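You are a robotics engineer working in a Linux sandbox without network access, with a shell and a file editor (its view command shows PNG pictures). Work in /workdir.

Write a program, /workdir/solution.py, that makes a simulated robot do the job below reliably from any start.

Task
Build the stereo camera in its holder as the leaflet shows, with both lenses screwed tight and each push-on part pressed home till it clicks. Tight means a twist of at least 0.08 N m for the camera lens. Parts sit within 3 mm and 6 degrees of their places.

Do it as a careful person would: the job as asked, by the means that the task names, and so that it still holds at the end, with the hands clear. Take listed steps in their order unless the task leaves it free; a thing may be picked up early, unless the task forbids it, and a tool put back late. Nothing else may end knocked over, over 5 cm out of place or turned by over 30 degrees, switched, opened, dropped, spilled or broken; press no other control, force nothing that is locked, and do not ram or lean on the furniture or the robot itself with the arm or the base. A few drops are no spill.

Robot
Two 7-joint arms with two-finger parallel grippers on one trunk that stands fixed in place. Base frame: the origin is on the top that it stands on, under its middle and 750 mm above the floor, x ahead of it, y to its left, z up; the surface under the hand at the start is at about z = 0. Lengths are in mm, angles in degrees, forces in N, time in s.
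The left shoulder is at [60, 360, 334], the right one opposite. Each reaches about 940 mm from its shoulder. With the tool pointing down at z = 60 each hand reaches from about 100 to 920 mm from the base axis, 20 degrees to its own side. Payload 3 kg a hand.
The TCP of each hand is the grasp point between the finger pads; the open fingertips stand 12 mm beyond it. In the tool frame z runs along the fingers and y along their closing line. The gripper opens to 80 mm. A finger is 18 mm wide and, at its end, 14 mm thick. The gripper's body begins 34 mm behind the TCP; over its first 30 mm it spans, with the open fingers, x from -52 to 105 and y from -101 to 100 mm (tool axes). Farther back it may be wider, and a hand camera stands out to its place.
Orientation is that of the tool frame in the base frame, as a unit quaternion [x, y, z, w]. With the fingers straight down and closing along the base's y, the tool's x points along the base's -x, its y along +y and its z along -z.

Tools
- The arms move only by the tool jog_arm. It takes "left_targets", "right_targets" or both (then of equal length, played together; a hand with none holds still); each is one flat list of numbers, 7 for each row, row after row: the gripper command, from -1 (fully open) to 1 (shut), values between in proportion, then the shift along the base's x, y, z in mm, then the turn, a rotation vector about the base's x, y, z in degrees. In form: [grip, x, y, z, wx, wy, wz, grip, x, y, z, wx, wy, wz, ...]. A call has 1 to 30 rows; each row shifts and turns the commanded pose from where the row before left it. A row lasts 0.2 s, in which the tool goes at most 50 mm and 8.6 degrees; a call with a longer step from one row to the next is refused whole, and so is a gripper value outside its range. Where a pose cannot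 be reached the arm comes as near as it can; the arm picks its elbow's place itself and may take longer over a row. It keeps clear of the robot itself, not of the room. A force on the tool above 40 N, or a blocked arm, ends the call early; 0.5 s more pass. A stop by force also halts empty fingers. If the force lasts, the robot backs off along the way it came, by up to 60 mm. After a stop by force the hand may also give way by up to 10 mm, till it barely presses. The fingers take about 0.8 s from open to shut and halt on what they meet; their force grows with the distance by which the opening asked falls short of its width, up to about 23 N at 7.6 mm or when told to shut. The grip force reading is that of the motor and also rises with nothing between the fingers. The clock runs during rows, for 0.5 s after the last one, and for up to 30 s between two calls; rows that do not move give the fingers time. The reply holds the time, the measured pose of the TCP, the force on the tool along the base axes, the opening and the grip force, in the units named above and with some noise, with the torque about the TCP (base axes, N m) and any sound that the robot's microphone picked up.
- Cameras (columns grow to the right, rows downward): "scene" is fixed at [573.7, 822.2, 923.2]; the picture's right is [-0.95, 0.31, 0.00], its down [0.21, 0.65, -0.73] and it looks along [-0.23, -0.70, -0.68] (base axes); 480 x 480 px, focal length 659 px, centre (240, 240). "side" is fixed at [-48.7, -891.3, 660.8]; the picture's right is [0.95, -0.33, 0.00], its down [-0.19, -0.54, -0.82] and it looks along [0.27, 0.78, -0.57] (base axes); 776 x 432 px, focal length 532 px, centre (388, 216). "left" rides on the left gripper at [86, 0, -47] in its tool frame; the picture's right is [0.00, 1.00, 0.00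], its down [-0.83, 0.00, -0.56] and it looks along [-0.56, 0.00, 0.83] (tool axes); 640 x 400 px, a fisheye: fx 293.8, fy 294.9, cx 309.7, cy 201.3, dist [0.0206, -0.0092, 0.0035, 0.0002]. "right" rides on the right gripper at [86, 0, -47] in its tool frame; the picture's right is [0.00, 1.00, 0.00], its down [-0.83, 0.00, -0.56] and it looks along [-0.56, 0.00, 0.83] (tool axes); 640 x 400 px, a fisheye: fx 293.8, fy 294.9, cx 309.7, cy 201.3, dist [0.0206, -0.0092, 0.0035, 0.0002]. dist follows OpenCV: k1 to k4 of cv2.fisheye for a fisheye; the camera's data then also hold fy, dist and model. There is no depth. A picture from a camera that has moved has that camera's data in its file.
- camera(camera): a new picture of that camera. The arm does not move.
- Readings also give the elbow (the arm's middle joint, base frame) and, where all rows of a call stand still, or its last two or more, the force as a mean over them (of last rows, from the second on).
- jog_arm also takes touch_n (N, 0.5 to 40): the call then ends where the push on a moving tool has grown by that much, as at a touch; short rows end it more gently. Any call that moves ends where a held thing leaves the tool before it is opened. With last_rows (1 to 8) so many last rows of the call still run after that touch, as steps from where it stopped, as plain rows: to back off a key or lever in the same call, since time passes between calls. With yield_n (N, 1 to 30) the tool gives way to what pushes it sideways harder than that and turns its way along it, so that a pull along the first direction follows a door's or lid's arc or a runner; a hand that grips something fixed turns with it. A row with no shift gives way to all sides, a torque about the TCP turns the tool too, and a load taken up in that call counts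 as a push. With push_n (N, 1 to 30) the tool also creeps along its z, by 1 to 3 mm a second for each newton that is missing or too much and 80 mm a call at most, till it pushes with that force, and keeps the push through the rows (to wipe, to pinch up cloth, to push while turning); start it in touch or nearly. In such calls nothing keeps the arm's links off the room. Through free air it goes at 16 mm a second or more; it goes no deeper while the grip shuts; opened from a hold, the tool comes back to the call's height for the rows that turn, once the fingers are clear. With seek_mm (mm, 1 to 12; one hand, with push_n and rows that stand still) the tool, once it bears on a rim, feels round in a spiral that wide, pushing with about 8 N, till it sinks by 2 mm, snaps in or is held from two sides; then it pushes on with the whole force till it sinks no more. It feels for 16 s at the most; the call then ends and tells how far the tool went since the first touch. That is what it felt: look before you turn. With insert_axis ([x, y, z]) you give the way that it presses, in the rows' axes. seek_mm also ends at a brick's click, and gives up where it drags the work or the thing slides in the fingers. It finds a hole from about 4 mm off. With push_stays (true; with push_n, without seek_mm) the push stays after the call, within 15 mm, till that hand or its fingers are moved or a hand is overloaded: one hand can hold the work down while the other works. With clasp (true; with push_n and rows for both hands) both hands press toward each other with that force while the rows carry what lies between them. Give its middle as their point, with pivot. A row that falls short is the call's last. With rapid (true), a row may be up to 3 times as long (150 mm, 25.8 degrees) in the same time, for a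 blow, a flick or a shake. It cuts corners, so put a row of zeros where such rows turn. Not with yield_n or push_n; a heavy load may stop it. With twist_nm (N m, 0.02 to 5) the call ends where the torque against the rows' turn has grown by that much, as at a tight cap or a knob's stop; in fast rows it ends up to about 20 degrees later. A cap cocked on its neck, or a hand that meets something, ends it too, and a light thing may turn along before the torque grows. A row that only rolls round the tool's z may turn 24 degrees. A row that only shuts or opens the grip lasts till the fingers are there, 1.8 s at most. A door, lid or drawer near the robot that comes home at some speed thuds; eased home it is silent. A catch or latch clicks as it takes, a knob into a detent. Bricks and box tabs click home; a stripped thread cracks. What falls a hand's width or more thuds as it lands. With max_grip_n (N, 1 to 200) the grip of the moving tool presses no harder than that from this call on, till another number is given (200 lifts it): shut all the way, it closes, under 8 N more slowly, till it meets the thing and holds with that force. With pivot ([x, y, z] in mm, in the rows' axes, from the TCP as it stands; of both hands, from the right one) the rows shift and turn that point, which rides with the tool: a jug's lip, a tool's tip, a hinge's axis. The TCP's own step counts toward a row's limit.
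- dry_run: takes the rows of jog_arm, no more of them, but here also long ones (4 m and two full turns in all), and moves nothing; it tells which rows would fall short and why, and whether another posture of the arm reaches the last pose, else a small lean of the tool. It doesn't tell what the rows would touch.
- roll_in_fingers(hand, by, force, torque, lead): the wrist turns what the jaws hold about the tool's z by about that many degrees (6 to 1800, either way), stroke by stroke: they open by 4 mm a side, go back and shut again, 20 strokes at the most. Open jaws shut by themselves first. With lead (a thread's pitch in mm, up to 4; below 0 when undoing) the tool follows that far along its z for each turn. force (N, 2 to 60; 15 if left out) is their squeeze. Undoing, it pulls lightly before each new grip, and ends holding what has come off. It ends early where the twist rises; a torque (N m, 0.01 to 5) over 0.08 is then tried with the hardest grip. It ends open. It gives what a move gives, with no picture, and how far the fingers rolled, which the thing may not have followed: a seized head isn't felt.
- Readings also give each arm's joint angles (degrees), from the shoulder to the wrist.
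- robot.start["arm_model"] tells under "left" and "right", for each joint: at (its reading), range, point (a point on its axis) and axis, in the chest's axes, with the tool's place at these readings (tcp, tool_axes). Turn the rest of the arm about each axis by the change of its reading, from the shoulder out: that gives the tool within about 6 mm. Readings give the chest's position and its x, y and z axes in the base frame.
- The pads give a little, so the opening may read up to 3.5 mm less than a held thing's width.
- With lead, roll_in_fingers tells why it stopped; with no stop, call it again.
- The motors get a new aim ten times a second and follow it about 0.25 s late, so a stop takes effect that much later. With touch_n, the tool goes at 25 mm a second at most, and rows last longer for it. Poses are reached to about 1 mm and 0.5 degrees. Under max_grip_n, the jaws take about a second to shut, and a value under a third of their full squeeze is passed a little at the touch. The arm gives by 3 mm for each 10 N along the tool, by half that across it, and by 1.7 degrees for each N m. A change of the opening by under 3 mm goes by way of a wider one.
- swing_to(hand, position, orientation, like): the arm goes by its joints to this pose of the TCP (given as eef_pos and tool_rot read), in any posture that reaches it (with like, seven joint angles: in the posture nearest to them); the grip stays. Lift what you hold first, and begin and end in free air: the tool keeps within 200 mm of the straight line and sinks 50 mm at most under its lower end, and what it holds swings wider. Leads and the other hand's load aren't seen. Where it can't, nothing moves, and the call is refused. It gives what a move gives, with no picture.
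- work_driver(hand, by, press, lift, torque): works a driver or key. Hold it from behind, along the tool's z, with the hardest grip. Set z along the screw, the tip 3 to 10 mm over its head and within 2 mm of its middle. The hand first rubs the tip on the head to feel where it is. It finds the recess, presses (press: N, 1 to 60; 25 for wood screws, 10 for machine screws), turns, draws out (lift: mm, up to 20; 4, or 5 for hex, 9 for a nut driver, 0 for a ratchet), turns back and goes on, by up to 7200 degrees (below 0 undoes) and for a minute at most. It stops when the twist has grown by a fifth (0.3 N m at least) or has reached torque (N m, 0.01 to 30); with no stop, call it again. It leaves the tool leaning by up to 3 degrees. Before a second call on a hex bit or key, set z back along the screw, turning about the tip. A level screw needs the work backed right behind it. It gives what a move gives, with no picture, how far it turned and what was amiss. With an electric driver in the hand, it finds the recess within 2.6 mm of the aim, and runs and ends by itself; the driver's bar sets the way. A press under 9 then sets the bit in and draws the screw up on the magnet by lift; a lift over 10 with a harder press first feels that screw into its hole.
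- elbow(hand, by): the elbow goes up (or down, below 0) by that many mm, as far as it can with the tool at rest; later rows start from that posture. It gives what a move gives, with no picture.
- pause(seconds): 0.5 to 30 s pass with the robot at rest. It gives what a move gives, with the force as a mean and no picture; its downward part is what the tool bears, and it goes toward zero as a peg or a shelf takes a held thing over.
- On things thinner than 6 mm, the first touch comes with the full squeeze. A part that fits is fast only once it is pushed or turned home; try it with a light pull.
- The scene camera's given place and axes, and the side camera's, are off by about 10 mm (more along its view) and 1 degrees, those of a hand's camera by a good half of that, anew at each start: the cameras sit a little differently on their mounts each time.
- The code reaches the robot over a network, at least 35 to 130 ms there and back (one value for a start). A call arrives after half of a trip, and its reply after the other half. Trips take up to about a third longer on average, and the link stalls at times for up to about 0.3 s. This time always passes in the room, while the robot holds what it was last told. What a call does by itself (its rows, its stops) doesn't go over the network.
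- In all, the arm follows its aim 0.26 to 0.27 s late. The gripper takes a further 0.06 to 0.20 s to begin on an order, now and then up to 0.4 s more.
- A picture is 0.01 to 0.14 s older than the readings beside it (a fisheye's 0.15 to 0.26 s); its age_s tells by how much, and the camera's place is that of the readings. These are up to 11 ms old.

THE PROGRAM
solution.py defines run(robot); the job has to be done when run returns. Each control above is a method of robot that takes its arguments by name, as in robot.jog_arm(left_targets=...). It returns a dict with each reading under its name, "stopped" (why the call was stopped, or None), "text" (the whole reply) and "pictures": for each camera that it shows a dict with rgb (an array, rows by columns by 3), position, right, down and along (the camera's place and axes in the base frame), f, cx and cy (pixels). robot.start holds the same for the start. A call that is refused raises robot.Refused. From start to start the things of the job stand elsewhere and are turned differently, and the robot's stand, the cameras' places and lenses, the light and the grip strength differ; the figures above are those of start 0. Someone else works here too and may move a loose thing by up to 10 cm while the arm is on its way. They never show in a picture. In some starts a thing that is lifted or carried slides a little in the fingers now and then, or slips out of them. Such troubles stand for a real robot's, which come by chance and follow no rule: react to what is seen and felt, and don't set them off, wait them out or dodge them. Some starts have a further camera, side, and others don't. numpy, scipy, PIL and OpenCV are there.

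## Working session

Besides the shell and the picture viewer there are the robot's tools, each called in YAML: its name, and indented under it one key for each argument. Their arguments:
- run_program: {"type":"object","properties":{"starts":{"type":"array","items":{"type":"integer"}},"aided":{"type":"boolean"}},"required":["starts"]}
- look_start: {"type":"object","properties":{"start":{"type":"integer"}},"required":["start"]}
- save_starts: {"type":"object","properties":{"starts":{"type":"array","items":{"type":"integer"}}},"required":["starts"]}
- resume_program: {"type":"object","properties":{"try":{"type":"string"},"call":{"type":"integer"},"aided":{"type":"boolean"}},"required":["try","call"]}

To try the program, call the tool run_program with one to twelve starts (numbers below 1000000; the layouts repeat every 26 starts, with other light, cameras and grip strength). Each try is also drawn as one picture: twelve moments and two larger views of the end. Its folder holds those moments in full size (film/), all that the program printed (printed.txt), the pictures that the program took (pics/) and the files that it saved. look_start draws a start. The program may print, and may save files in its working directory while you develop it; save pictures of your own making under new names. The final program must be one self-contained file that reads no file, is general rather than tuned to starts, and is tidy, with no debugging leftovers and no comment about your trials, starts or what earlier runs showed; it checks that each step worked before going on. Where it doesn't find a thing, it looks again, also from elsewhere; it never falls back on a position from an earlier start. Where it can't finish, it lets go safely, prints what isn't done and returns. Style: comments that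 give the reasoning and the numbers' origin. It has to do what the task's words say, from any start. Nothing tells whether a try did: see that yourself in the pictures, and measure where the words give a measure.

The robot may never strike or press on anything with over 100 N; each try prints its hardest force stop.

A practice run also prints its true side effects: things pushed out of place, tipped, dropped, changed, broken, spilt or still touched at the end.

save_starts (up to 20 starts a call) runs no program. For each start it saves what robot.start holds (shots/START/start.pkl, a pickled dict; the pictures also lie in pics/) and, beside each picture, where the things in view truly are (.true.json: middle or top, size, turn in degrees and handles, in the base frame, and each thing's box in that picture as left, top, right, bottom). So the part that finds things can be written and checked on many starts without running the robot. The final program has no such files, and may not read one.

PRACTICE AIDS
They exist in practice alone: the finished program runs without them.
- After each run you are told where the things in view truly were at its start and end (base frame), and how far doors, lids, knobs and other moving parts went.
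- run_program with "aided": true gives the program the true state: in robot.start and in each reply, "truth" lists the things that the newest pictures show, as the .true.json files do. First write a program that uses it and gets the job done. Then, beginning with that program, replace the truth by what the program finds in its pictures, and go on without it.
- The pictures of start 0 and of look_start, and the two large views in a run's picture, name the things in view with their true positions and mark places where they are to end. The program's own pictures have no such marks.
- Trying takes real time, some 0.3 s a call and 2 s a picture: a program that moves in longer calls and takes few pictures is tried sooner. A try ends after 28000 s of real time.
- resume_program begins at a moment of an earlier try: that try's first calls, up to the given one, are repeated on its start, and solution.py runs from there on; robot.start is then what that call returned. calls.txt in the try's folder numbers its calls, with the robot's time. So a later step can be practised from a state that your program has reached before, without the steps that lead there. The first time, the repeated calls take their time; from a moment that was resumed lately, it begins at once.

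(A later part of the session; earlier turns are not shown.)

```bash
cd /workdir; cat > dev/tab.py <<'EOF'
import sys,glob,re,numpy as np,collections
np.set_printoptions(suppress=True,precision=1,linewidth=200)
num=lambda s:[float(x) for x in re.findall(r'-?\d+\.?\d*(?:e-?\d+)?',s)]
T=collections.defaultdict(list)
for d in sorted(sum([glob.glob('/workdir/runs/%s_*'%a) for a in sys.argv[1].split(',')],[])):
    cur=None
    for l in open(d+'/spy.txt'):
        if '# PLAN' in l: cur=dict(run=d.split('_start')[-1],plan=re.sub(r'\[.*?\]','',l.split('PLAN')[1]).strip(),seek=0)
        if cur is None: continue
        if 'seek_mm' in l: cur['seek']+=1
        if '# truth in hand' in l: cur['truth']=num(l)[:3]
        if '# refit' in l: cur['refit']=num(l)[:5]
        if '# sunk' in l: cur['sunk']=num(l)
        if '# clicks' in l: cur['clicks']=num(l)[0]
        if '# SEATED' in l: cur['fit']=num(l); T[l.split('SEATED')[1].split('gap')[0].strip()].append(cur); cur=None
for k,v in T.items():
    S=np.array([c['sunk'][:4] for c in v]); F=np.array([c['fit'][:8] for c in v])
    print(k,len(v),'gap %.1f±%.1f'%(S[:,0].mean(),S[:,0].std()),'off rms %.2f max %.1f'%(np.sqrt((S[:,1:3]**2).sum(1).mean()),np.hypot(*S[:,1:3].T).max()),'stalls',np.bincount(S[:,3].astype(int)),'seeks',sum(c['seek'] for c in v),'clicks',np.bincount([int(c['clicks']) for c in v]),'| fit z %.1f±%.1f tilt max %.1f share min %.2f'%(F[:,3].mean(),F[:,3].std(),np.hypot(F[:,4],F[:,5]).max(),F[:,7].min()))
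    for c in v:
        if c['sunk'][3]>=int(sys.argv[2]) or abs(c['sunk'][0])>2 or c['fit'][7]<.6 or abs(c['fit'][3])>1.6: print('     ',c['run'],c['plan'][len(k):][-26:],'sunk',np.array(c['sunk']),'refit',np.array(c['refit']),'truth',np.array(c.get('truth',0)),'fit',np.array(c['fit'][1:6]),c['fit'][7])
EOF
python dev/tab.py 028 2
```

```text
processor module 10 gap 0.1±0.2 off rms 0.45 max 0.8 stalls [9 0 1] seeks 1 clicks [ 0 10] | fit z 0.4±0.5 tilt max 1.7 share min 0.86
      100 l y-111 t0 s0 h14 o10 c1.0 sunk [ 0.1 -0.6  0.5  2. ] refit [0.2 0.5 0.2 0.2 0.9] truth [0.7 0.2 0.2] fit [-0.3  0.3  0.4  0.1  0.6] 0.88
pattern projector 9 gap 0.7±0.4 off rms 1.05 max 2.4 stalls [8 0 1] seeks 1 clicks [0 9] | fit z 1.2±0.7 tilt max 1.0 share min 0.88
      101  l y17 t48 s0 h24 o10 c2.7 sunk [ 0.6  0.5 -0.1  0. ] refit [-0.2 -0.6  0.   0.1  1. ] truth [ 0.4  0.3 -0.5] fit [-0.   0.4  2.   0.1 -0.1] 1.0
      103  l y-3 t30 s0 h24 o10 c1.0 sunk [0.5 0.3 0.5 0. ] refit [ 0.5 -0.2  0.2  0.1  0.8] truth [-0.3 -0.  -0.7] fit [-0.1  0.2  1.8  0.1 -0.2] 0.97
      121 > l y0 t30 s0 h24 o10 c1.0 sunk [0.5 0.  0.3 0. ] refit [ 0.2 -0.3  0.3  0.1  1. ] truth [0.4 0.1 0.4] fit [-0.7 -0.2  1.9 -0.2 -0.3] 0.98
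      97 > r y-1 t0 s0 h24 o10 c0.0 sunk [ 1.7 -1.1 -2.2  2. ] refit [ 0.5  0.  -0.3 -0.3  0.8] truth [-1.  -0.3  0.2] fit [ 0.  -0.3  0.1  0.1  0. ] 0.92
      99  l y-3 t48 s0 h24 o10 c2.6 sunk [0.8 0.3 0.2 0. ] refit [-0.   0.1  0.3  0.1  1. ] truth [-0.6  0.3  0.1] fit [-0.4  0.1  2.1  0.1 -0.3] 1.0
heat sink 8 gap 0.1±0.2 off rms 0.92 max 1.8 stalls [6 0 2] seeks 2 clicks [8] | fit z 0.4±0.6 tilt max 0.7 share min 0.89
      101 r y-1 t-15 s0 h16 o10 c0.6 sunk [0.2 0.7 0.4 2. ] refit [ 0.2  0.1 -0.4 -0.3  0.8] truth [ 1.1 -0.   0.1] fit [ 0.4  0.5  0.4 -0.2  0.7] 0.96
      97 r y-1 t-15 s0 h16 o10 c0.6 sunk [ 0.2  0.1 -1.8  2. ] refit [ 0.2 -0.1 -0.4 -0.3  0.8] truth [-0.9  0.1  0.4] fit [ 0.2  0.4 -0.2 -0.2  0.6] 0.93
image sensor 16 gap -0.0±0.2 off rms 0.62 max 1.4 stalls [16] seeks 0 clicks [16] | fit z -0.0±0.3 tilt max 1.8 share min 0.89
lens mount 16 gap -0.0±0.2 off rms 0.84 max 1.7 stalls [13  2  1] seeks 1 clicks [16] | fit z -0.0±0.4 tilt max 1.2 share min 0.85
      96 > r y30 t0 s0 h14 o10 c1.0 sunk [ 0.1 -0.9  1.4  2. ] refit [-0.1  0.3  0.5 -0.1  0.9] truth [2.  0.3 0.2] fit [ 0.1 -0.5  0.5  0.3 -0.2] 0.94
camera lens 16 gap 0.2±0.1 off rms 0.74 max 1.6 stalls [14  1  1] seeks 1 clicks [16] | fit z -0.2±0.4 tilt max 1.2 share min 0.76
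      96  > r y0 t0 s0 h32 o10 c0.0 sunk [ 0.1 -0.5  1.5  2. ] refit [-0.2  0.5  0.3 -0.1  0.8] truth [ 0.3 -0.4 -0.3] fit [-0.4 -0.5  0.6  0.6  0.1] 0.88
camera cover 8 gap 0.1±0.1 off rms 0.72 max 1.2 stalls [7 0 1] seeks 1 clicks [0 8] | fit z 0.0±0.5 tilt max 0.3 share min 0.83
      103 > r y18 t0 s0 h36 o10 c0.1 sunk [0.1 0.9 0.4 2. ] refit [0. 0. 0. 0. 0.] truth [ 0.7 -0.4 -0.4] fit [ 0.1  0.6  0.2 -0.2 -0.2] 0.93
work lamp 16 gap 0.2±0.8 off rms 1.30 max 4.4 stalls [ 0  0 15  0  1] seeks 16 clicks [ 0 16] | fit z 0.0±0.5 tilt max 3.5 share min 0.81
      100 > l y-5 t0 s0 h14 o10 c0.3 sunk [1.4 0.2 0.9 2. ] refit [ 0.7  0.7  0.2 -0.6  0.9] truth [ 0.2  0.5 -0.5] fit [-0.1  0.3 -0.  -0.9  1.9] 0.96
      100 > r y3 t48 s0 h24 o10 c4.1 sunk [ 0.3 -0.   0.2  2. ] refit [ 0.6  0.5  0.1 -0.3  0.9] truth [ 23.  -34.9  55. ] fit [-0.2 -0.3  0.8  0.5 -1. ] 0.96
      101  > l y4 t0 s0 h14 o10 c0.3 sunk [-0.  -0.2  0.9  2. ] refit [ 0.3 -0.3 -0.4  0.2  0.9] truth [  -4.  -163.1   79.7] fit [-0.   0.1 -0.7  0.3 -0.2] 1.0
      101  > l y0 t0 s0 h14 o10 c0.3 sunk [-0.2 -0.1  0.1  2. ] refit [-0.3  0.  -0.2  0.4  0.9] truth [-1.1 -0.4  0.6] fit [ 0.6 -0.3  0.5 -0.   0.4] 0.86
      103 > r y5 t15 s0 h16 o10 c0.6 sunk [-0.2 -0.5  0.6  2. ] refit [ 0.1  0.5  0.1 -0.1  0.9] truth [ 1.1 -0.1  0.4] fit [-0.1 -0.5 -0.2  0.8  0.3] 0.89
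      103 l y-23 t30 s0 h17 o10 c1.5 sunk [-0.9  0.9  0.6  2. ] refit [ 0.3 -0.5 -0.1  0.1  0.9] truth [-57.4 -32.4  -8.9] fit [-0.1  0.3 -0.8 -0.5 -1.5] 0.93
      116 > r y4 t15 s0 h16 o10 c0.6 sunk [-0.2  0.7 -0.2  2. ] refit [ 0.5 -0.2  0.   0.5  0.9] truth [124.4 132.7 115.2] fit [ 0.1  0.3 -0.3 -0.5  0. ] 1.0
      116 r y48 t-30 s-8 h17 o6 c4.1 sunk [-0.8 -2.5  3.7  2. ] refit [0.4 0.  0.1 0.1 1. ] truth [-0.   0.1  0.3] fit [ 0.1 -0.3  0.1  0.1  0.6] 0.98
      96 l y-5 t-15 s0 h16 o10 c0.6 sunk [ 0.4 -0.2  0.6  2. ] refit [-0.1  0.2  0.  -0.1  1. ] truth [-148.5 -110.   120. ] fit [ 0.1  0.1 -0.1  0.3 -0.2] 0.91
      96  y-8 t-30 s-8 h24 o10 c4.1 sunk [0.2 0.5 0.3 2. ] refit [-0.6  0.4 -0.1 -0.   0.8] truth [-1.2  0.   1.1] fit [-0.   0.3 -0.1 -1.1  1.1] 0.94
      97  > l y4 t0 s0 h14 o10 c0.3 sunk [0.2 0.3 0.2 2. ] refit [ 0.3 -0.1  0.1  0.4  0.9] truth [-0.   0.  -0.2] fit [ 0.1  0.  -0.4  0.1 -0. ] 0.98
      97  y-14 t-15 s0 h16 o10 c0.6 sunk [-0.1  0.3  0.2  2. ] refit [-0.  -0.2  0.   0.4  0.9] truth [-54.8 -15.9  36.9] fit [ 0.1  0.1 -0.1 -0.3  0.1] 0.92
      98 y-55 t-30 s-8 h17 o10 c3.7 sunk [-0.4  0.4  0.4  2. ] refit [ 0.5 -0.6  0.3  0.2  0.9] truth [ 0.1 -0.   0. ] fit [-0.  -0.   0.2  0.1  0.6] 0.97
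      98 r y161 t55 s8 h23 o10 c7.4 sunk [-0.3  0.4 -0.1  2. ] refit [-0.2 -0.3 -0.  -0.1  0.9] truth [-44.4  45.8 -24.1] fit [-0.  -0.   0.2  0.3 -0.2] 1.0
      99  > r y4 t0 s0 h14 o10 c0.3 sunk [ 2.   0.4 -0.2  4. ] refit [ 0.1 -0.4 -0.3 -0.1  0.9] truth [-0.7 -0.7 -0.1] fit [-0.1  0.2  1.  -0.4  0.2] 0.81
      99  > r y2 t0 s0 h14 o10 c0.3 sunk [ 1.3  0.  -1.2  2. ] refit [-0.3 -0.5  0.4 -0.1  0.9] truth [ 61.1 -16.5  20.5] fit [-0.   0.   0.1 -0.3 -3.4] 0.95
lens hood 14 gap 0.0±0.3 off rms 0.96 max 2.1 stalls [6 0 8] seeks 8 clicks [ 1 13] | fit z -0.3±0.4 tilt max 0.4 share min 0.95
      100 > l y-4 t0 s0 h22 o10 c0.3 sunk [-0.3  0.4 -0.8  2. ] refit [ 0.2  0.4  0.  -0.   1. ] truth [ 0.4  0.4 -0.7] fit [-0.   0.2 -0.1 -0.3  0.3] 0.98
      101  > l y6 t0 s0 h22 o10 c0.3 sunk [ 0.1 -0.1  0.5  2. ] refit [ 0.3 -0.2 -0.3  0.3  0.9] truth [-0.3  0.4  0.2] fit [-0.1 -0.3 -0.8 -0.  -0. ] 0.99
      96 > l y-4 t0 s0 h22 o10 c0.3 sunk [ 0.3 -0.5 -0.   2. ] refit [-0.5  0.6 -0.3  0.1  1. ] truth [ 0.1  0.2 -0.3] fit [ 0.2 -0.5 -0.3 -0.1  0.1] 0.98
      96 > r y0 t15 s0 h22 o10 c0.6 sunk [ 0.2  0.9 -0.4  2. ] refit [-0.5 -0.5  0.2 -0.1  0.6] truth [113.1 -74.1  72.8] fit [ 0.8  1.   0.5 -0.4  0.1] 0.98
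      98  > l y7 t0 s0 h22 o10 c0.3 sunk [-0.8  0.9 -1.6  2. ] refit [ 0.2 -0.6 -0.1  0.3  0.9] truth [ 2.3 -0.1 -1.4] fit [ 0.2  0.   0.  -0.1  0. ] 0.99
      98 > l y-2 t0 s0 h22 o10 c0.3 sunk [-0.3  0.2  0.7  2. ] refit [ 0.4 -0.1 -0.2  0.1  0.9] truth [-131.1  -75.9   42.2] fit [-0.7  0.  -0.6 -0.1 -0.2] 0.95
      99 > r y31 t0 s0 h22 o10 c0.5 sunk [ 0.   0.7 -2.   2. ] refit [-0.  -0.4 -0.3 -0.2  0.9] truth [222.8 142.   95.5] fit [ 0.5 -0.3 -0.8  0.2  0.3] 0.97
      99  > r y6 t0 s0 h22 o10 c0.3 sunk [-0.1  0.1 -1.1  2. ] refit [ 1.   0.3 -0.3 -0.1  0.9] truth [-1.7  0.2  0.1] fit [-0.1 -0.5 -0.7  0.1 -0.2] 1.0
tracking marker 30 gap -0.3±0.8 off rms 1.86 max 6.7 stalls [27  1  2] seeks 2 clicks [30] | fit z 0.1±0.5 tilt max 2.7 share min 0.24
      100 > l y25 t0 s0 h29 o10 c1.0 sunk [-1.7  1.5  6.5  2. ] refit [ 1.  -1.  -0.3 -0.2  0.9] truth [-0.5  0.1 -0.6] fit [-0.1  0.7  0.2 -2.7  0.1] 0.75
      116 3 > l y9 t0 s0 h29 o6 c1.4 sunk [-3.6 -1.7 -5.5  2. ] refit [ 0.4 -0.5  0.5 -0.1  0.4] truth [ 0.4 -0.1  0.1] fit [-0.   0.  -0.8  0.  -0.2] 0.24
```

```bash
cd /workdir; python - <<'EOF'
import re,glob
def blocks(d,kind):
    L=open(d+'/spy.txt').read().split('\n'); out=[]
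    for i,l in enumerate(L):
        if '# SEATED '+kind in l:
            j=max(k for k in range(i) if '# refit' in L[k]); out.append(L[j+1:i-3])
    return out
def show(b):
    for l in b: print(re.sub(r'q \[.*?\]|yaw\S+|stopped in row \d+ \(\w+ hand\): the force on.*?(?=\||$)',lambda m:'STOP' if m[0].startswith('stop') else '',l)[:400])
for d in glob.glob('runs/028_*'):
    for b in blocks(d,'lens hood'):
        if 'clicks 0' in b[-1]: print(d); show(b)
for b in blocks('runs/028_start99','work lamp'): print(); show(b[2:])
for b in blocks('runs/028_start97','work lamp')[:1]: print(); show(b[2:])
for b in blocks('runs/028_start101','lens hood')[:2]: print(); show(b[2:])
EOF
```

```text
runs/028_start101
453 jog l 1 g1.00  t955 [249.2  64.1 116.6]  tip0 F [ 1.1  0.2 -0.1] w 41.4  
454 jog l 2 g1.00 {'touch_n': 5} t956 [249.8  63.9 111.4]  tip-0 F [ 0.6  0.  -0.2] w 41.4  
455 jog l 2 g1.00 {'touch_n': 5} t958 [250.4  64.3 106.6]  tip0 F [-0.4 -0.2 -0.5] w 41.4  
456 jog l 5 g1.00 {'touch_n': 5} t959 [248.3  64.1  92.4]  tip-0 F [0.3 0.2 0.4] w 41.4  
457 jog l 5 g1.00 {'touch_n': 5} t961 [249.7  64.1  79. ]  tip0 F [ 0.8  1.  -0.1] w 41.4  STOP
458 jog l 6 g1.00 {'touch_n': 14.0} t962 [249.5  64.4  78.7]  tip0 F [ 0.4  0.  -0.4] w 41.4  STOP
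   # sunk gap 0.30 off [-0.12  0.29] stalls 0
   # clicks 0

484 jog r 2 g1.00 {'touch_n': 5} t1003 [249.  159.1  84.4]  tip2 F [-0.2  0.5  0.3] w 21.1  
485 jog r 2 g1.00 {'touch_n': 5} t1004 [248.7 158.9  80.6]  tip2 F [ 0.5 -0.5  0.5] w 21.1  
486 jog r 5 g1.00 {'touch_n': 5} t1005 [249.4 158.5  78.5]  tip2 F [ 0.5 -0.3  0.9] w 20.8  STOP
487 jog r 4 g1.00 {'touch_n': 5} t1006 [249.4 158.6  76.6]  tip2 F [ 0.8 -0.1  0.7] w 20.8  STOP
488 jog r 3 g1.00 {'touch_n': 5} t1007 [249.4 158.8  74.9]  tip2 F [-0.2  0.1 -1.4] w 20.8  STOP
489 jog r 3 g1.00 {'touch_n': 5} t1008 [249.5 159.2  74.7]  tip2 F [-0.1  0.8 -0.4] w 21.0  STOP
490 jog r 3 g1.00 {'touch_n': 5} t1010 [249.5 159.1  74.2]  tip2 F [-0.8  0.4 -0.1] w 21.0  STOP
491 jog r 10 g1.00 {'push_n': 8, 'seek_mm': 4, 'insert_axis': [0, 0, -1]} t1012 [249.6 159.   72.2]  tip2 F [-0.2 -1.   0.3] w 21.0  the right tool went since the first touch: [0.0, -0.2, -1.5] | heard: snap | stopped in row 9 (right hand): it sank and bears again, or is held from two
492 jog r 2 g1.00 {'touch_n': 5} t1013 [249.6 159.   72.2]  tip2 F [-0.4  0.4  0.3] w 21.0  STOP
493 jog r 2 g1.00 {'touch_n': 5} t1014 [249.6 159.   72.2]  tip2 F [-0.1  0.  -0.2] w 21.0  STOP
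494 jog r 6 g1.00 {'touch_n': 14.0} t1016 [249.6 159.   72.1]  tip2 F [-0.2 -1.1  0.4] w 21.0  STOP
   # sunk gap 2.02 off [ 0.42 -0.18] stalls 4
   # clicks 1

515 jog r 1 g1.00 {'touch_n': 5} t1044 [250.  222.9  80.3]  tip2 F [-0.5 -0.6  0.4] w 21.2  
516 jog r 5 g1.00 {'touch_n': 5} t1046 [249.3 222.3  76.8]  tip2 F [ 0.1 -2.6  1.5] w 21.2  STOP
517 jog r 3 g1.00 {'touch_n': 5} t1047 [249.3 222.2  74.6]  tip2 F [-0.4 -2.5 -0.2] w 21.2  STOP
518 jog r 3 g1.00 {'touch_n': 5} t1048 [249.3 222.3  74.5]  tip2 F [ 1.  -3.7  0.7] w 21.1  STOP
519 jog r 3 g1.00 {'touch_n': 5} t1049 [249.1 222.2  73.7]  tip1 F [ 0.2  0.  -0.4] w 21.1  STOP
520 jog r 10 g1.00 {'push_n': 8, 'seek_mm': 4, 'insert_axis': [0, 0, -1]} t1052 [249.2 222.   71.4]  tip1 F [-0.2 -1.   0.1] w 21.1  the right tool went since the first touch: [-0.1, -0.3, -1.8] | heard: snap | stopped in row 10 (right hand): it sank and bears again, or is held from tw
521 jog r 6 g1.00 {'touch_n': 14.0} t1054 [249.2 222.   71.2]  tip1 F [-0.2 -0.8  1.3] w 21.1  STOP
   # sunk gap 1.28 off [ 0.02 -1.21] stalls 2
   # clicks 1

371 jog l 1 g1.00  t826 [249.2 -41.8  88.9]  tip0 F [-0.5 -0.1 -0.6] w 21.2  
372 jog l 2 g1.00 {'touch_n': 5} t827 [249.4 -42.7  83.9]  tip-0 F [ 1.1 -0.1 -0.2] w 21.2  
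373 jog l 1 g1.00 {'touch_n': 5} t828 [248.8 -40.8  80.3]  tip-0 F [ 0.   0.5 -0.3] w 21.2  
374 jog l 5 g1.00 {'touch_n': 5} t830 [249.6 -42.   75.1]  tip0 F [ 0.   0.5 -0.9] w 21.2  STOP
375 jog l 3 g1.00 {'touch_n': 5} t831 [249.6 -41.9  74.4]  tip0 F [ 0.5  0.5 -1.3] w 21.2  STOP
376 jog l 3 g1.00 {'touch_n': 5} t832 [249.6 -41.8  73.5]  tip0 F [ 0.   0.5 -1.7] w 21.2  STOP
377 jog l 10 g1.00 {'push_n': 8, 'seek_mm': 4, 'insert_axis': [0, 0, -1]} t833 [249.5 -42.   71.3]  tip0 F [-0.9  0.   0.3] w 21.2  the left tool went since the first touch: [0.0, 0.0, -1.7] | heard: snap | stopped in row 6 (left hand): it sank and bears again, or is held from two 
378 jog l 6 g1.00 {'touch_n': 14.0} t835 [249.6 -41.9  70.2]  tip0 F [ 0.3 -0.4  0.7] w 21.2  STOP
   # sunk gap 0.20 off [0.28 0.21] stalls 2
   # clicks 1

428 jog l 2 g1.00 {'touch_n': 5} t915 [249.5 -85.2 107.5]  tip0 F [0.1 0.3 0.8] w 41.5  
429 jog l 5 g1.00 {'touch_n': 5} t916 [250.2 -85.9  93.4]  tip-0 F [ 0.1  0.3 -0.5] w 41.5  
430 jog l 5 g1.00 {'touch_n': 5} t918 [250.4 -86.2  82.4]  tip-0 F [-0.3 -0.4  0.3] w 41.5  STOP
431 jog l 2 g1.00 {'touch_n': 5} t919 [250.4 -85.9  82.4]  tip-0 F [ 0.3 -0.2  1.3] w 41.5  STOP
432 jog l 2 g1.00 {'touch_n': 5} t920 [250.4 -86.   82.2]  tip0 F [1.  0.  0.7] w 41.5  STOP
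433 jog l 10 g1.00 {'push_n': 8, 'seek_mm': 4, 'insert_axis': [0, 0, -1]} t923 [249.8 -84.8  78.6]  tip-1 F [ 1.3 -0.8  0.6] w 41.5  the left tool went since the first touch: [-0.7, 1.6, -3.5] | heard: snap | stopped in row 10 (left hand): it sank and bears again, or is held from two
434 jog l 6 g1.00 {'touch_n': 14.0} t925 [249.8 -84.7  78.6]  tip-1 F [-0.7  0.1  0.4] w 41.5  STOP
   # sunk gap 0.10 off [-0.1   0.54] stalls 2
   # clicks 1

455 jog l 2 g1.00 {'touch_n': 5} t958 [250.4  64.3 106.6]  tip0 F [-0.4 -0.2 -0.5] w 41.4  
456 jog l 5 g1.00 {'touch_n': 5} t959 [248.3  64.1  92.4]  tip-0 F [0.3 0.2 0.4] w 41.4  
457 jog l 5 g1.00 {'touch_n': 5} t961 [249.7  64.1  79. ]  tip0 F [ 0.8  1.  -0.1] w 41.4  STOP
458 jog l 6 g1.00 {'touch_n': 14.0} t962 [249.5  64.4  78.7]  tip0 F [ 0.4  0.  -0.4] w 41.4  STOP
   # sunk gap 0.30 off [-0.12  0.29] stalls 0
   # clicks 0
```

```bash
cd /workdir; grep -A9 "^456 " runs/028_start101/spy.txt | cut -c1-330; grep -h -o "heard: [a-z ,]*" runs/028_*/spy.txt | sort | uniq -c; grep -h heard runs/028_*/spy.txt | grep -o "{[^}]*}" | sort | uniq -c; grep -A1 "^45[78]" runs/028_start101/calls.txt | cut -c1-300; tail -5 runs/028_start101/printed.txt | cut -c1-400; ls runs/028_start101
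```

```text
456 jog l 5 g1.00 {'touch_n': 5} t959 [248.3  64.1  92.4] yaw-60 tip-0 F [0.3 0.2 0.4] w 41.4 q [ 10   0  47 165  -2  15  -1] 
457 jog l 5 g1.00 {'touch_n': 5} t961 [249.7  64.1  79. ] yaw-60 tip0 F [ 0.8  1.  -0.1] w 41.4 q [ 11   5  42 164 -15  13   8] stopped in row 5 (left hand): the force on the tool changed by as much as w
458 jog l 6 g1.00 {'touch_n': 14.0} t962 [249.5  64.4  78.7] yaw-60 tip0 F [ 0.4  0.  -0.4] w 41.4 q [ 12   5  41 164 -16  13   9] stopped in row 4 (left hand): the force on the tool changed by as much as w
   # sunk gap 0.30 off [-0.12  0.29] stalls 0
   # clicks 0
459 jog l 1 g-0.30  t963 [250.   64.1  78.6] yaw-60 tip0 F [-0.7  0.   0.2] w 52.3 q [ 11   5  42 164 -15  13   8] heard: snap
460 jog l 3 g-0.30  t964 [250.8  64.2 123.1] yaw-60 tip0 F [ 0.  -0.4  0.6] w 52.3 q [ 12  -9  50 164  19  23 -16] 
461 camera left
   # SEATED lens hood gap 0.30 [ 0.08 -0.23 -0.53 -0.04  0.1  -0.  ] share 0.96 [0.23 0.17 0.19 0.28 0.28 2.  ]
462 jog l 23 g-0.30  t972 [366.  454.  600.4] yaw17 tip0 F [ 1.4 -0.4 -0.6] w 52.3 q [-23 -37   4 113   2 104  -3] 
      2 heard: pop 
      3 heard: snap
     54 heard: snap 
     27 {'push_n': 8, 'seek_mm': 4, 'insert_axis': [0, 0, -1]}
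      5 {'touch_n': 14.0}
     26 {'touch_n': 5}
457 961.0 s jog_arm
458 962.3 s jog_arm
459 963.3 s jog_arm
calls.txt
film
film.png
pics
printed.txt
scene.pkl
solution.py
spy.txt
```

```bash
cd /workdir; for f in $(grep -l "heard: pop" runs/028_*/spy.txt); do echo $f; grep -B9 -A6 "heard: pop" $f | sed 's/q \[[^]]*\]//; s/stopped in row.*changed.*|/STOP |/' | cut -c1-260; done; grep -h "heard: snap$" runs/028_*/spy.txt | cut -c1-200
```

```text
runs/028_start98/spy.txt
   # refit camera cover [ 0.36 -0.05 -0.21  0.15] share 0.91 [0.1  0.11 0.19 0.07]
593 jog l 1 g1.00  t1080 [249.5  65.2 115.7] yaw-60 tip-0 F [ 0.3  0.1 -1.2] w 40.7  
594 jog l 2 g1.00 {'touch_n': 5} t1082 [248.2  65.2 110.1] yaw-60 tip-0 F [ 0.4 -0.1 -0.1] w 40.7  
595 jog l 1 g1.00 {'touch_n': 5} t1082 [248.4  65.4 106.9] yaw-60 tip0 F [-0.5 -0.1  0.4] w 40.7  
596 jog l 5 g1.00 {'touch_n': 5} t1084 [250.   63.9  93.5] yaw-60 tip-0 F [ 2.  -1.2 -0.1] w 40.7  
597 jog l 5 g1.00 {'touch_n': 5} t1086 [247.8  65.9  81.6] yaw-60 tip-0 F [-0.1  0.5  1.4] w 40.7  stopped in row 5 (left hand): the force on the tool changed by as much as w
598 jog l 3 g1.00 {'touch_n': 5} t1087 [247.8  65.9  81.7] yaw-60 tip-0 F [-0.1 -0.4  0.9] w 40.7  stopped in row 2 (left hand): the force on the tool changed by as much as w
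599 jog l 2 g1.00 {'touch_n': 5} t1088 [247.9  65.9  81.7] yaw-60 tip-0 F [-0.3  0.1 -0.8] w 40.7  stopped in row 2 (left hand): the force on the tool changed by as much as w
600 jog l 10 g1.00 {'push_n': 8, 'seek_mm': 4, 'insert_axis': [0, 0, -1]} t1094 [249.1  65.8  77.5] yaw-59 tip0 F [ 2.  -2.5 -0.7] w 40.6  the left tool went since the first touch: [1.1, 0.3, -3.8] | heard: snap | stopped in row 10 (left hand): it sank and bea
601 jog l 6 g1.00 {'touch_n': 14.0} t1096 [249.   65.9  77.4] yaw-59 tip0 F [0.3 0.5 2.4] w 40.8  heard: pop | stopped in row 4 (left hand): the force on the tool changed by as much as w
   # sunk gap -0.30 off [0.22 0.73] stalls 2
   # clicks 1
602 jog l 1 g-0.30  t1097 [249.   65.8  77.4] yaw-59 tip0 F [0.3 0.  0.2] w 51.5  
603 jog l 3 g-0.30  t1099 [248.1  64.5 123.8] yaw-59 tip0 F [-0.5 -1.  -0.1] w 51.5  
604 camera left
   # SEATED lens hood gap -0.30 [-0.65  0.   -0.6  -0.05 -0.23 -0.  ] share 0.95 [0.25 0.19 0.22 0.33 0.32 2.  ]
runs/028_start99/spy.txt
   # refit camera cover [ 0.97  0.26 -0.28 -0.13] share 0.95 [0.08 0.14 0.16 0.08]
567 jog r 1 g1.00  t1126 [249.4 114.3 116.9] yaw75 tip0 F [ 0.7 -0.5 -0.5] w 41.5  
568 jog r 2 g1.00 {'touch_n': 5} t1127 [249.4 114.1 112. ] yaw75 tip-0 F [ 1.1 -0.3 -0.1] w 41.5  
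569 jog r 2 g1.00 {'touch_n': 5} t1128 [249.2 114.5 107.2] yaw75 tip0 F [-0.4  0.2  0.6] w 41.5  
570 jog r 5 g1.00 {'touch_n': 5} t1130 [249.5 114.2  93.2] yaw74 tip-0 F [-0.4  0.6  0.3] w 41.5  
571 jog r 5 g1.00 {'touch_n': 5} t1132 [250.5 115.7  82.3] yaw75 tip0 F [0.  0.4 0.8] w 41.5  stopped in row 5 (right hand): the force on the tool changed by as much as 
572 jog r 3 g1.00 {'touch_n': 5} t1133 [250.  115.7  82.3] yaw75 tip0 F [0.  0.5 1.4] w 41.5  stopped in row 3 (right hand): the force on the tool changed by as much as 
573 jog r 3 g1.00 {'touch_n': 5} t1134 [249.9 115.5  82.3] yaw75 tip0 F [ 0.3 -0.1  1.2] w 41.5  stopped in row 3 (right hand): the force on the tool changed by as much as 
574 jog r 10 g1.00 {'push_n': 8, 'seek_mm': 4, 'insert_axis': [0, 0, -1]} t1138 [249.6 113.4  78.2] yaw74 tip-1 F [1.4 0.2 1. ] w 41.5  the right tool went since the first touch: [-0.5, -2.0, -3.8] | heard: snap | stopped in row 10 (right hand): it sank and be
575 jog r 6 g1.00 {'touch_n': 14.0} t1139 [249.5 113.4  78.1] yaw75 tip-1 F [-0.6 -0.4  0.4] w 41.5  heard: pop | stopped in row 5 (right hand): the force on the tool changed by as much as 
   # sunk gap -0.10 off [ 0.09 -1.14] stalls 2
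   # clicks 1
576 jog r 1 g-0.30  t1141 [249.5 113.5  78. ] yaw75 tip-1 F [-0.3 -0.1  1. ] w 51.6  
577 jog r 3 g-0.30  t1142 [249.  113.9 122.9] yaw74 tip-1 F [-1.6  0.2  0. ] w 51.6  
578 camera right
   # SEATED lens hood gap -0.10 [-0.13 -0.48 -0.73  0.15 -0.23 -0.  ] share 1.00 [0.27 0.14 0.2  0.28 0.27 2.  ]
459 jog l 1 g-0.30  t963 [250.   64.1  78.6] yaw-60 tip0 F [-0.7  0.   0.2] w 52.3 q [ 11   5  42 164 -15  13   8] heard: snap
482 jog l 10 g1.00 {'push_n': 8, 'seek_mm': 4, 'insert_axis': [0, 0, -1]} t967 [249.2 223.5  72. ] yaw-60 tip30 F [-5.6  0.  21.3] w 20.5 q [-56  -5  99 166  -4  42 -15] the left tool went since the f
569 jog r 3 g1.00 {'touch_n': 5} t1115 [249.2 265.2  79. ] yaw105 tip0 F [1.1 0.1 1.7] w 40.4 q [ 48  42  27 102 -27  43 -16] heard: snap
```

```bash
cd /workdir; python - <<'EOF'
import re,glob,numpy as np
num=lambda s:[float(x) for x in re.findall(r'-?\d+\.?\d*(?:e-?\d+)?',s)]
for d in sorted(glob.glob('runs/028_*')):
    for l in open(d+'/spy.txt'):
        if '# PLAN' in l: plan=l.strip()
        if '# truth in hand' in l: t=num(l); last=t
        if '# SLID' in l or ('# truth in hand' in l and 2.2<np.linalg.norm(t[:3])<20): print(d[-3:],re.sub(r'\[.*?\]','',plan)[7:60],l.strip()[2:70])
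EOF
sed -n '/PLAN pattern/,$p' runs/028_start105/spy.txt | grep -v " dry " | cut -c1-300 | head -20; python - <<'EOF'
import cv2,glob,numpy as np
fs=sorted(glob.glob('/workdir/runs/028_start105/pics/*left.png'))[-2:]+sorted(glob.glob('/workdir/runs/028_start102/pics/*left.png'))[1:4]+sorted(glob.glob('/workdir/runs/028_start102/pics/*left.png'))[-2:-1]
ims=[cv2.imread(f) for f in fs]
cv2.imwrite('/workdir/v/m.png',np.vstack([np.hstack(ims[i:i+2]) for i in range(0,len(ims),2)]))
EOF
```

```text
100 work lamp  l y6 t0 s0 h14 o16 c0.0 > l y-5 t0 s0 h14  SLID [ 1.37  0.07 -1.09]
116 image sensor  l y8 t30 s0 h17 o16 c1.1 > l y26 t30 s0 truth in hand [-1.6  -0.38  5.1 ] tilt 1 yaw 0
116 image sensor  l y8 t30 s0 h17 o16 c1.1 > l y26 t30 s0 SLID [-1.99  0.03  4.66]
116 work lamp  r y79 t-30 s-8 h17 o16 c5.0 > r y48 t-30 s SLID [-3.82 -0.05  3.54]
t96 tracking marker  l y-9 t-30 s0 h29 o16 c2.3 > l y-46  truth in hand [-3.85  0.19  2.05] tilt 1 yaw 84
t96 tracking marker  l y-9 t-30 s0 h29 o16 c2.3 > l y-46  SLID [-5.11  0.17  2.52]
t97 pattern projector  r y20 t0 s0 h24 o16 c0.1 > r y-1 t SLID [ 1.23  0.03 -0.87]
t97 image sensor  r y-69 t0 s0 h14 o16 c0.8 > r y-55 t0 s truth in hand [-0.74  0.5   4.76] tilt 2 yaw -0
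t97 image sensor  r y-69 t0 s0 h14 o16 c0.8 > r y-55 t0 s SLID [-0.36  0.02  4.75]
t98 lens mount  l y-1 t0 s0 h14 o16 c0.0 > l y57 t0 s0 h1 SLID [-0.09  0.05  0.56]
t98 lens hood  l y-7 t0 s0 h22 o16 c0.0 > l y7 t0 s0 h22  truth in hand [ 2.31 -0.08 -1.4 ] tilt 1 yaw 80
t98 tracking marker  r y-50 t0 s0 h29 o16 c1.1 > r y-21 t truth in hand [-1.73  0.04  3.59] tilt 2 yaw -84
t98 tracking marker  r y-50 t0 s0 h29 o16 c1.1 > r y-21 t SLID [-3.51  0.23  5.1 ]
t99 work lamp  r y23 t0 s0 h14 o16 c0.2 > r y4 t0 s0 h14  SLID [ 1.28  0.02 -1.08]
t99 work lamp  r y34 t0 s0 h14 o16 c0.2 > r y2 t0 s0 h14  SLID [ 1.17  0.   -0.95]
t99 tracking marker  r y38 t-15 s0 h29 o16 c0.5 > r y44 t truth in hand [-2.14 -0.18  0.75] tilt 0 yaw 85
   # PLAN pattern projector [233.14 587.55] l y7 t30 s0 h24 o16 c1.0 > l y-3 t30 s0 h24 o10 c1.0 [249.6  190.01]
105 jog l 26 g0.15  t218 [232.5 588.8  69.1] yaw60 tip30 F [-1.  -0.7  0. ] w 34.5 q [-68   8  14 156   1  46   4] 
106 camera left
   # locate pattern projector [232.99 587.17] moved [-0.15 -0.38] yaw -0.0 share 0.99
107 jog l 5 g0.15 {'touch_n': 6} t220 [234.2 586.2  50.6] yaw60 tip30 F [ 0.1 -0.4 -0.7] w 34.5 q [-68  12  13 155   1  44   5] 
108 jog l 6 g0.15 {'touch_n': 6} t222 [232.9 588.3  23.4] yaw60 tip30 F [-0.4 -0.2 -0.3] w 34.5 q [-70  17  14 154  -3  39   7] 
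109 jog l 1 g0.15  t223 [232.2 586.8  23.5] yaw60 tip30 F [ 0.7  1.3 -0.2] w 34.5 q [-70  17  14 154  -3  39   7] 
110 jog l 1 g1.00  t224 [232.3 586.9  23.5] yaw60 tip30 F [0.8 0.6 0.5] w 17.0 q [-70  17  14 154  -3  39   7] 
111 camera left
   # locate pattern projector [232.2  587.26] moved [-0.79  0.09] yaw -0.0 share 0.89
   # held [ 0.03  0.27 -0.56] [ 0.05 -0.13 -0.22]
   # bias [ 0.89  0.01 -0.42] [ 0.   -0.57 -0.  ] share 0.90
113 jog l 26 g1.00  t226 [315.3 516.3  76.5] yaw36 tip30 F [0.5 1.4 0.4] w 0.0 q [-58   8  24 154  -3  49   6] stopped in row 8 (left hand): the held thing left the tool; the commanded p
   # FAILED Traceback (most recent call last):
  File "solution.py", line 1594, in run
    try: B.build(); say('DONE')
         ~~~~~~~^^
  File "solution.py", line 1535, in build
    self.do_step(step)
    ~~~~~~~~~~~~^^^^^^
```

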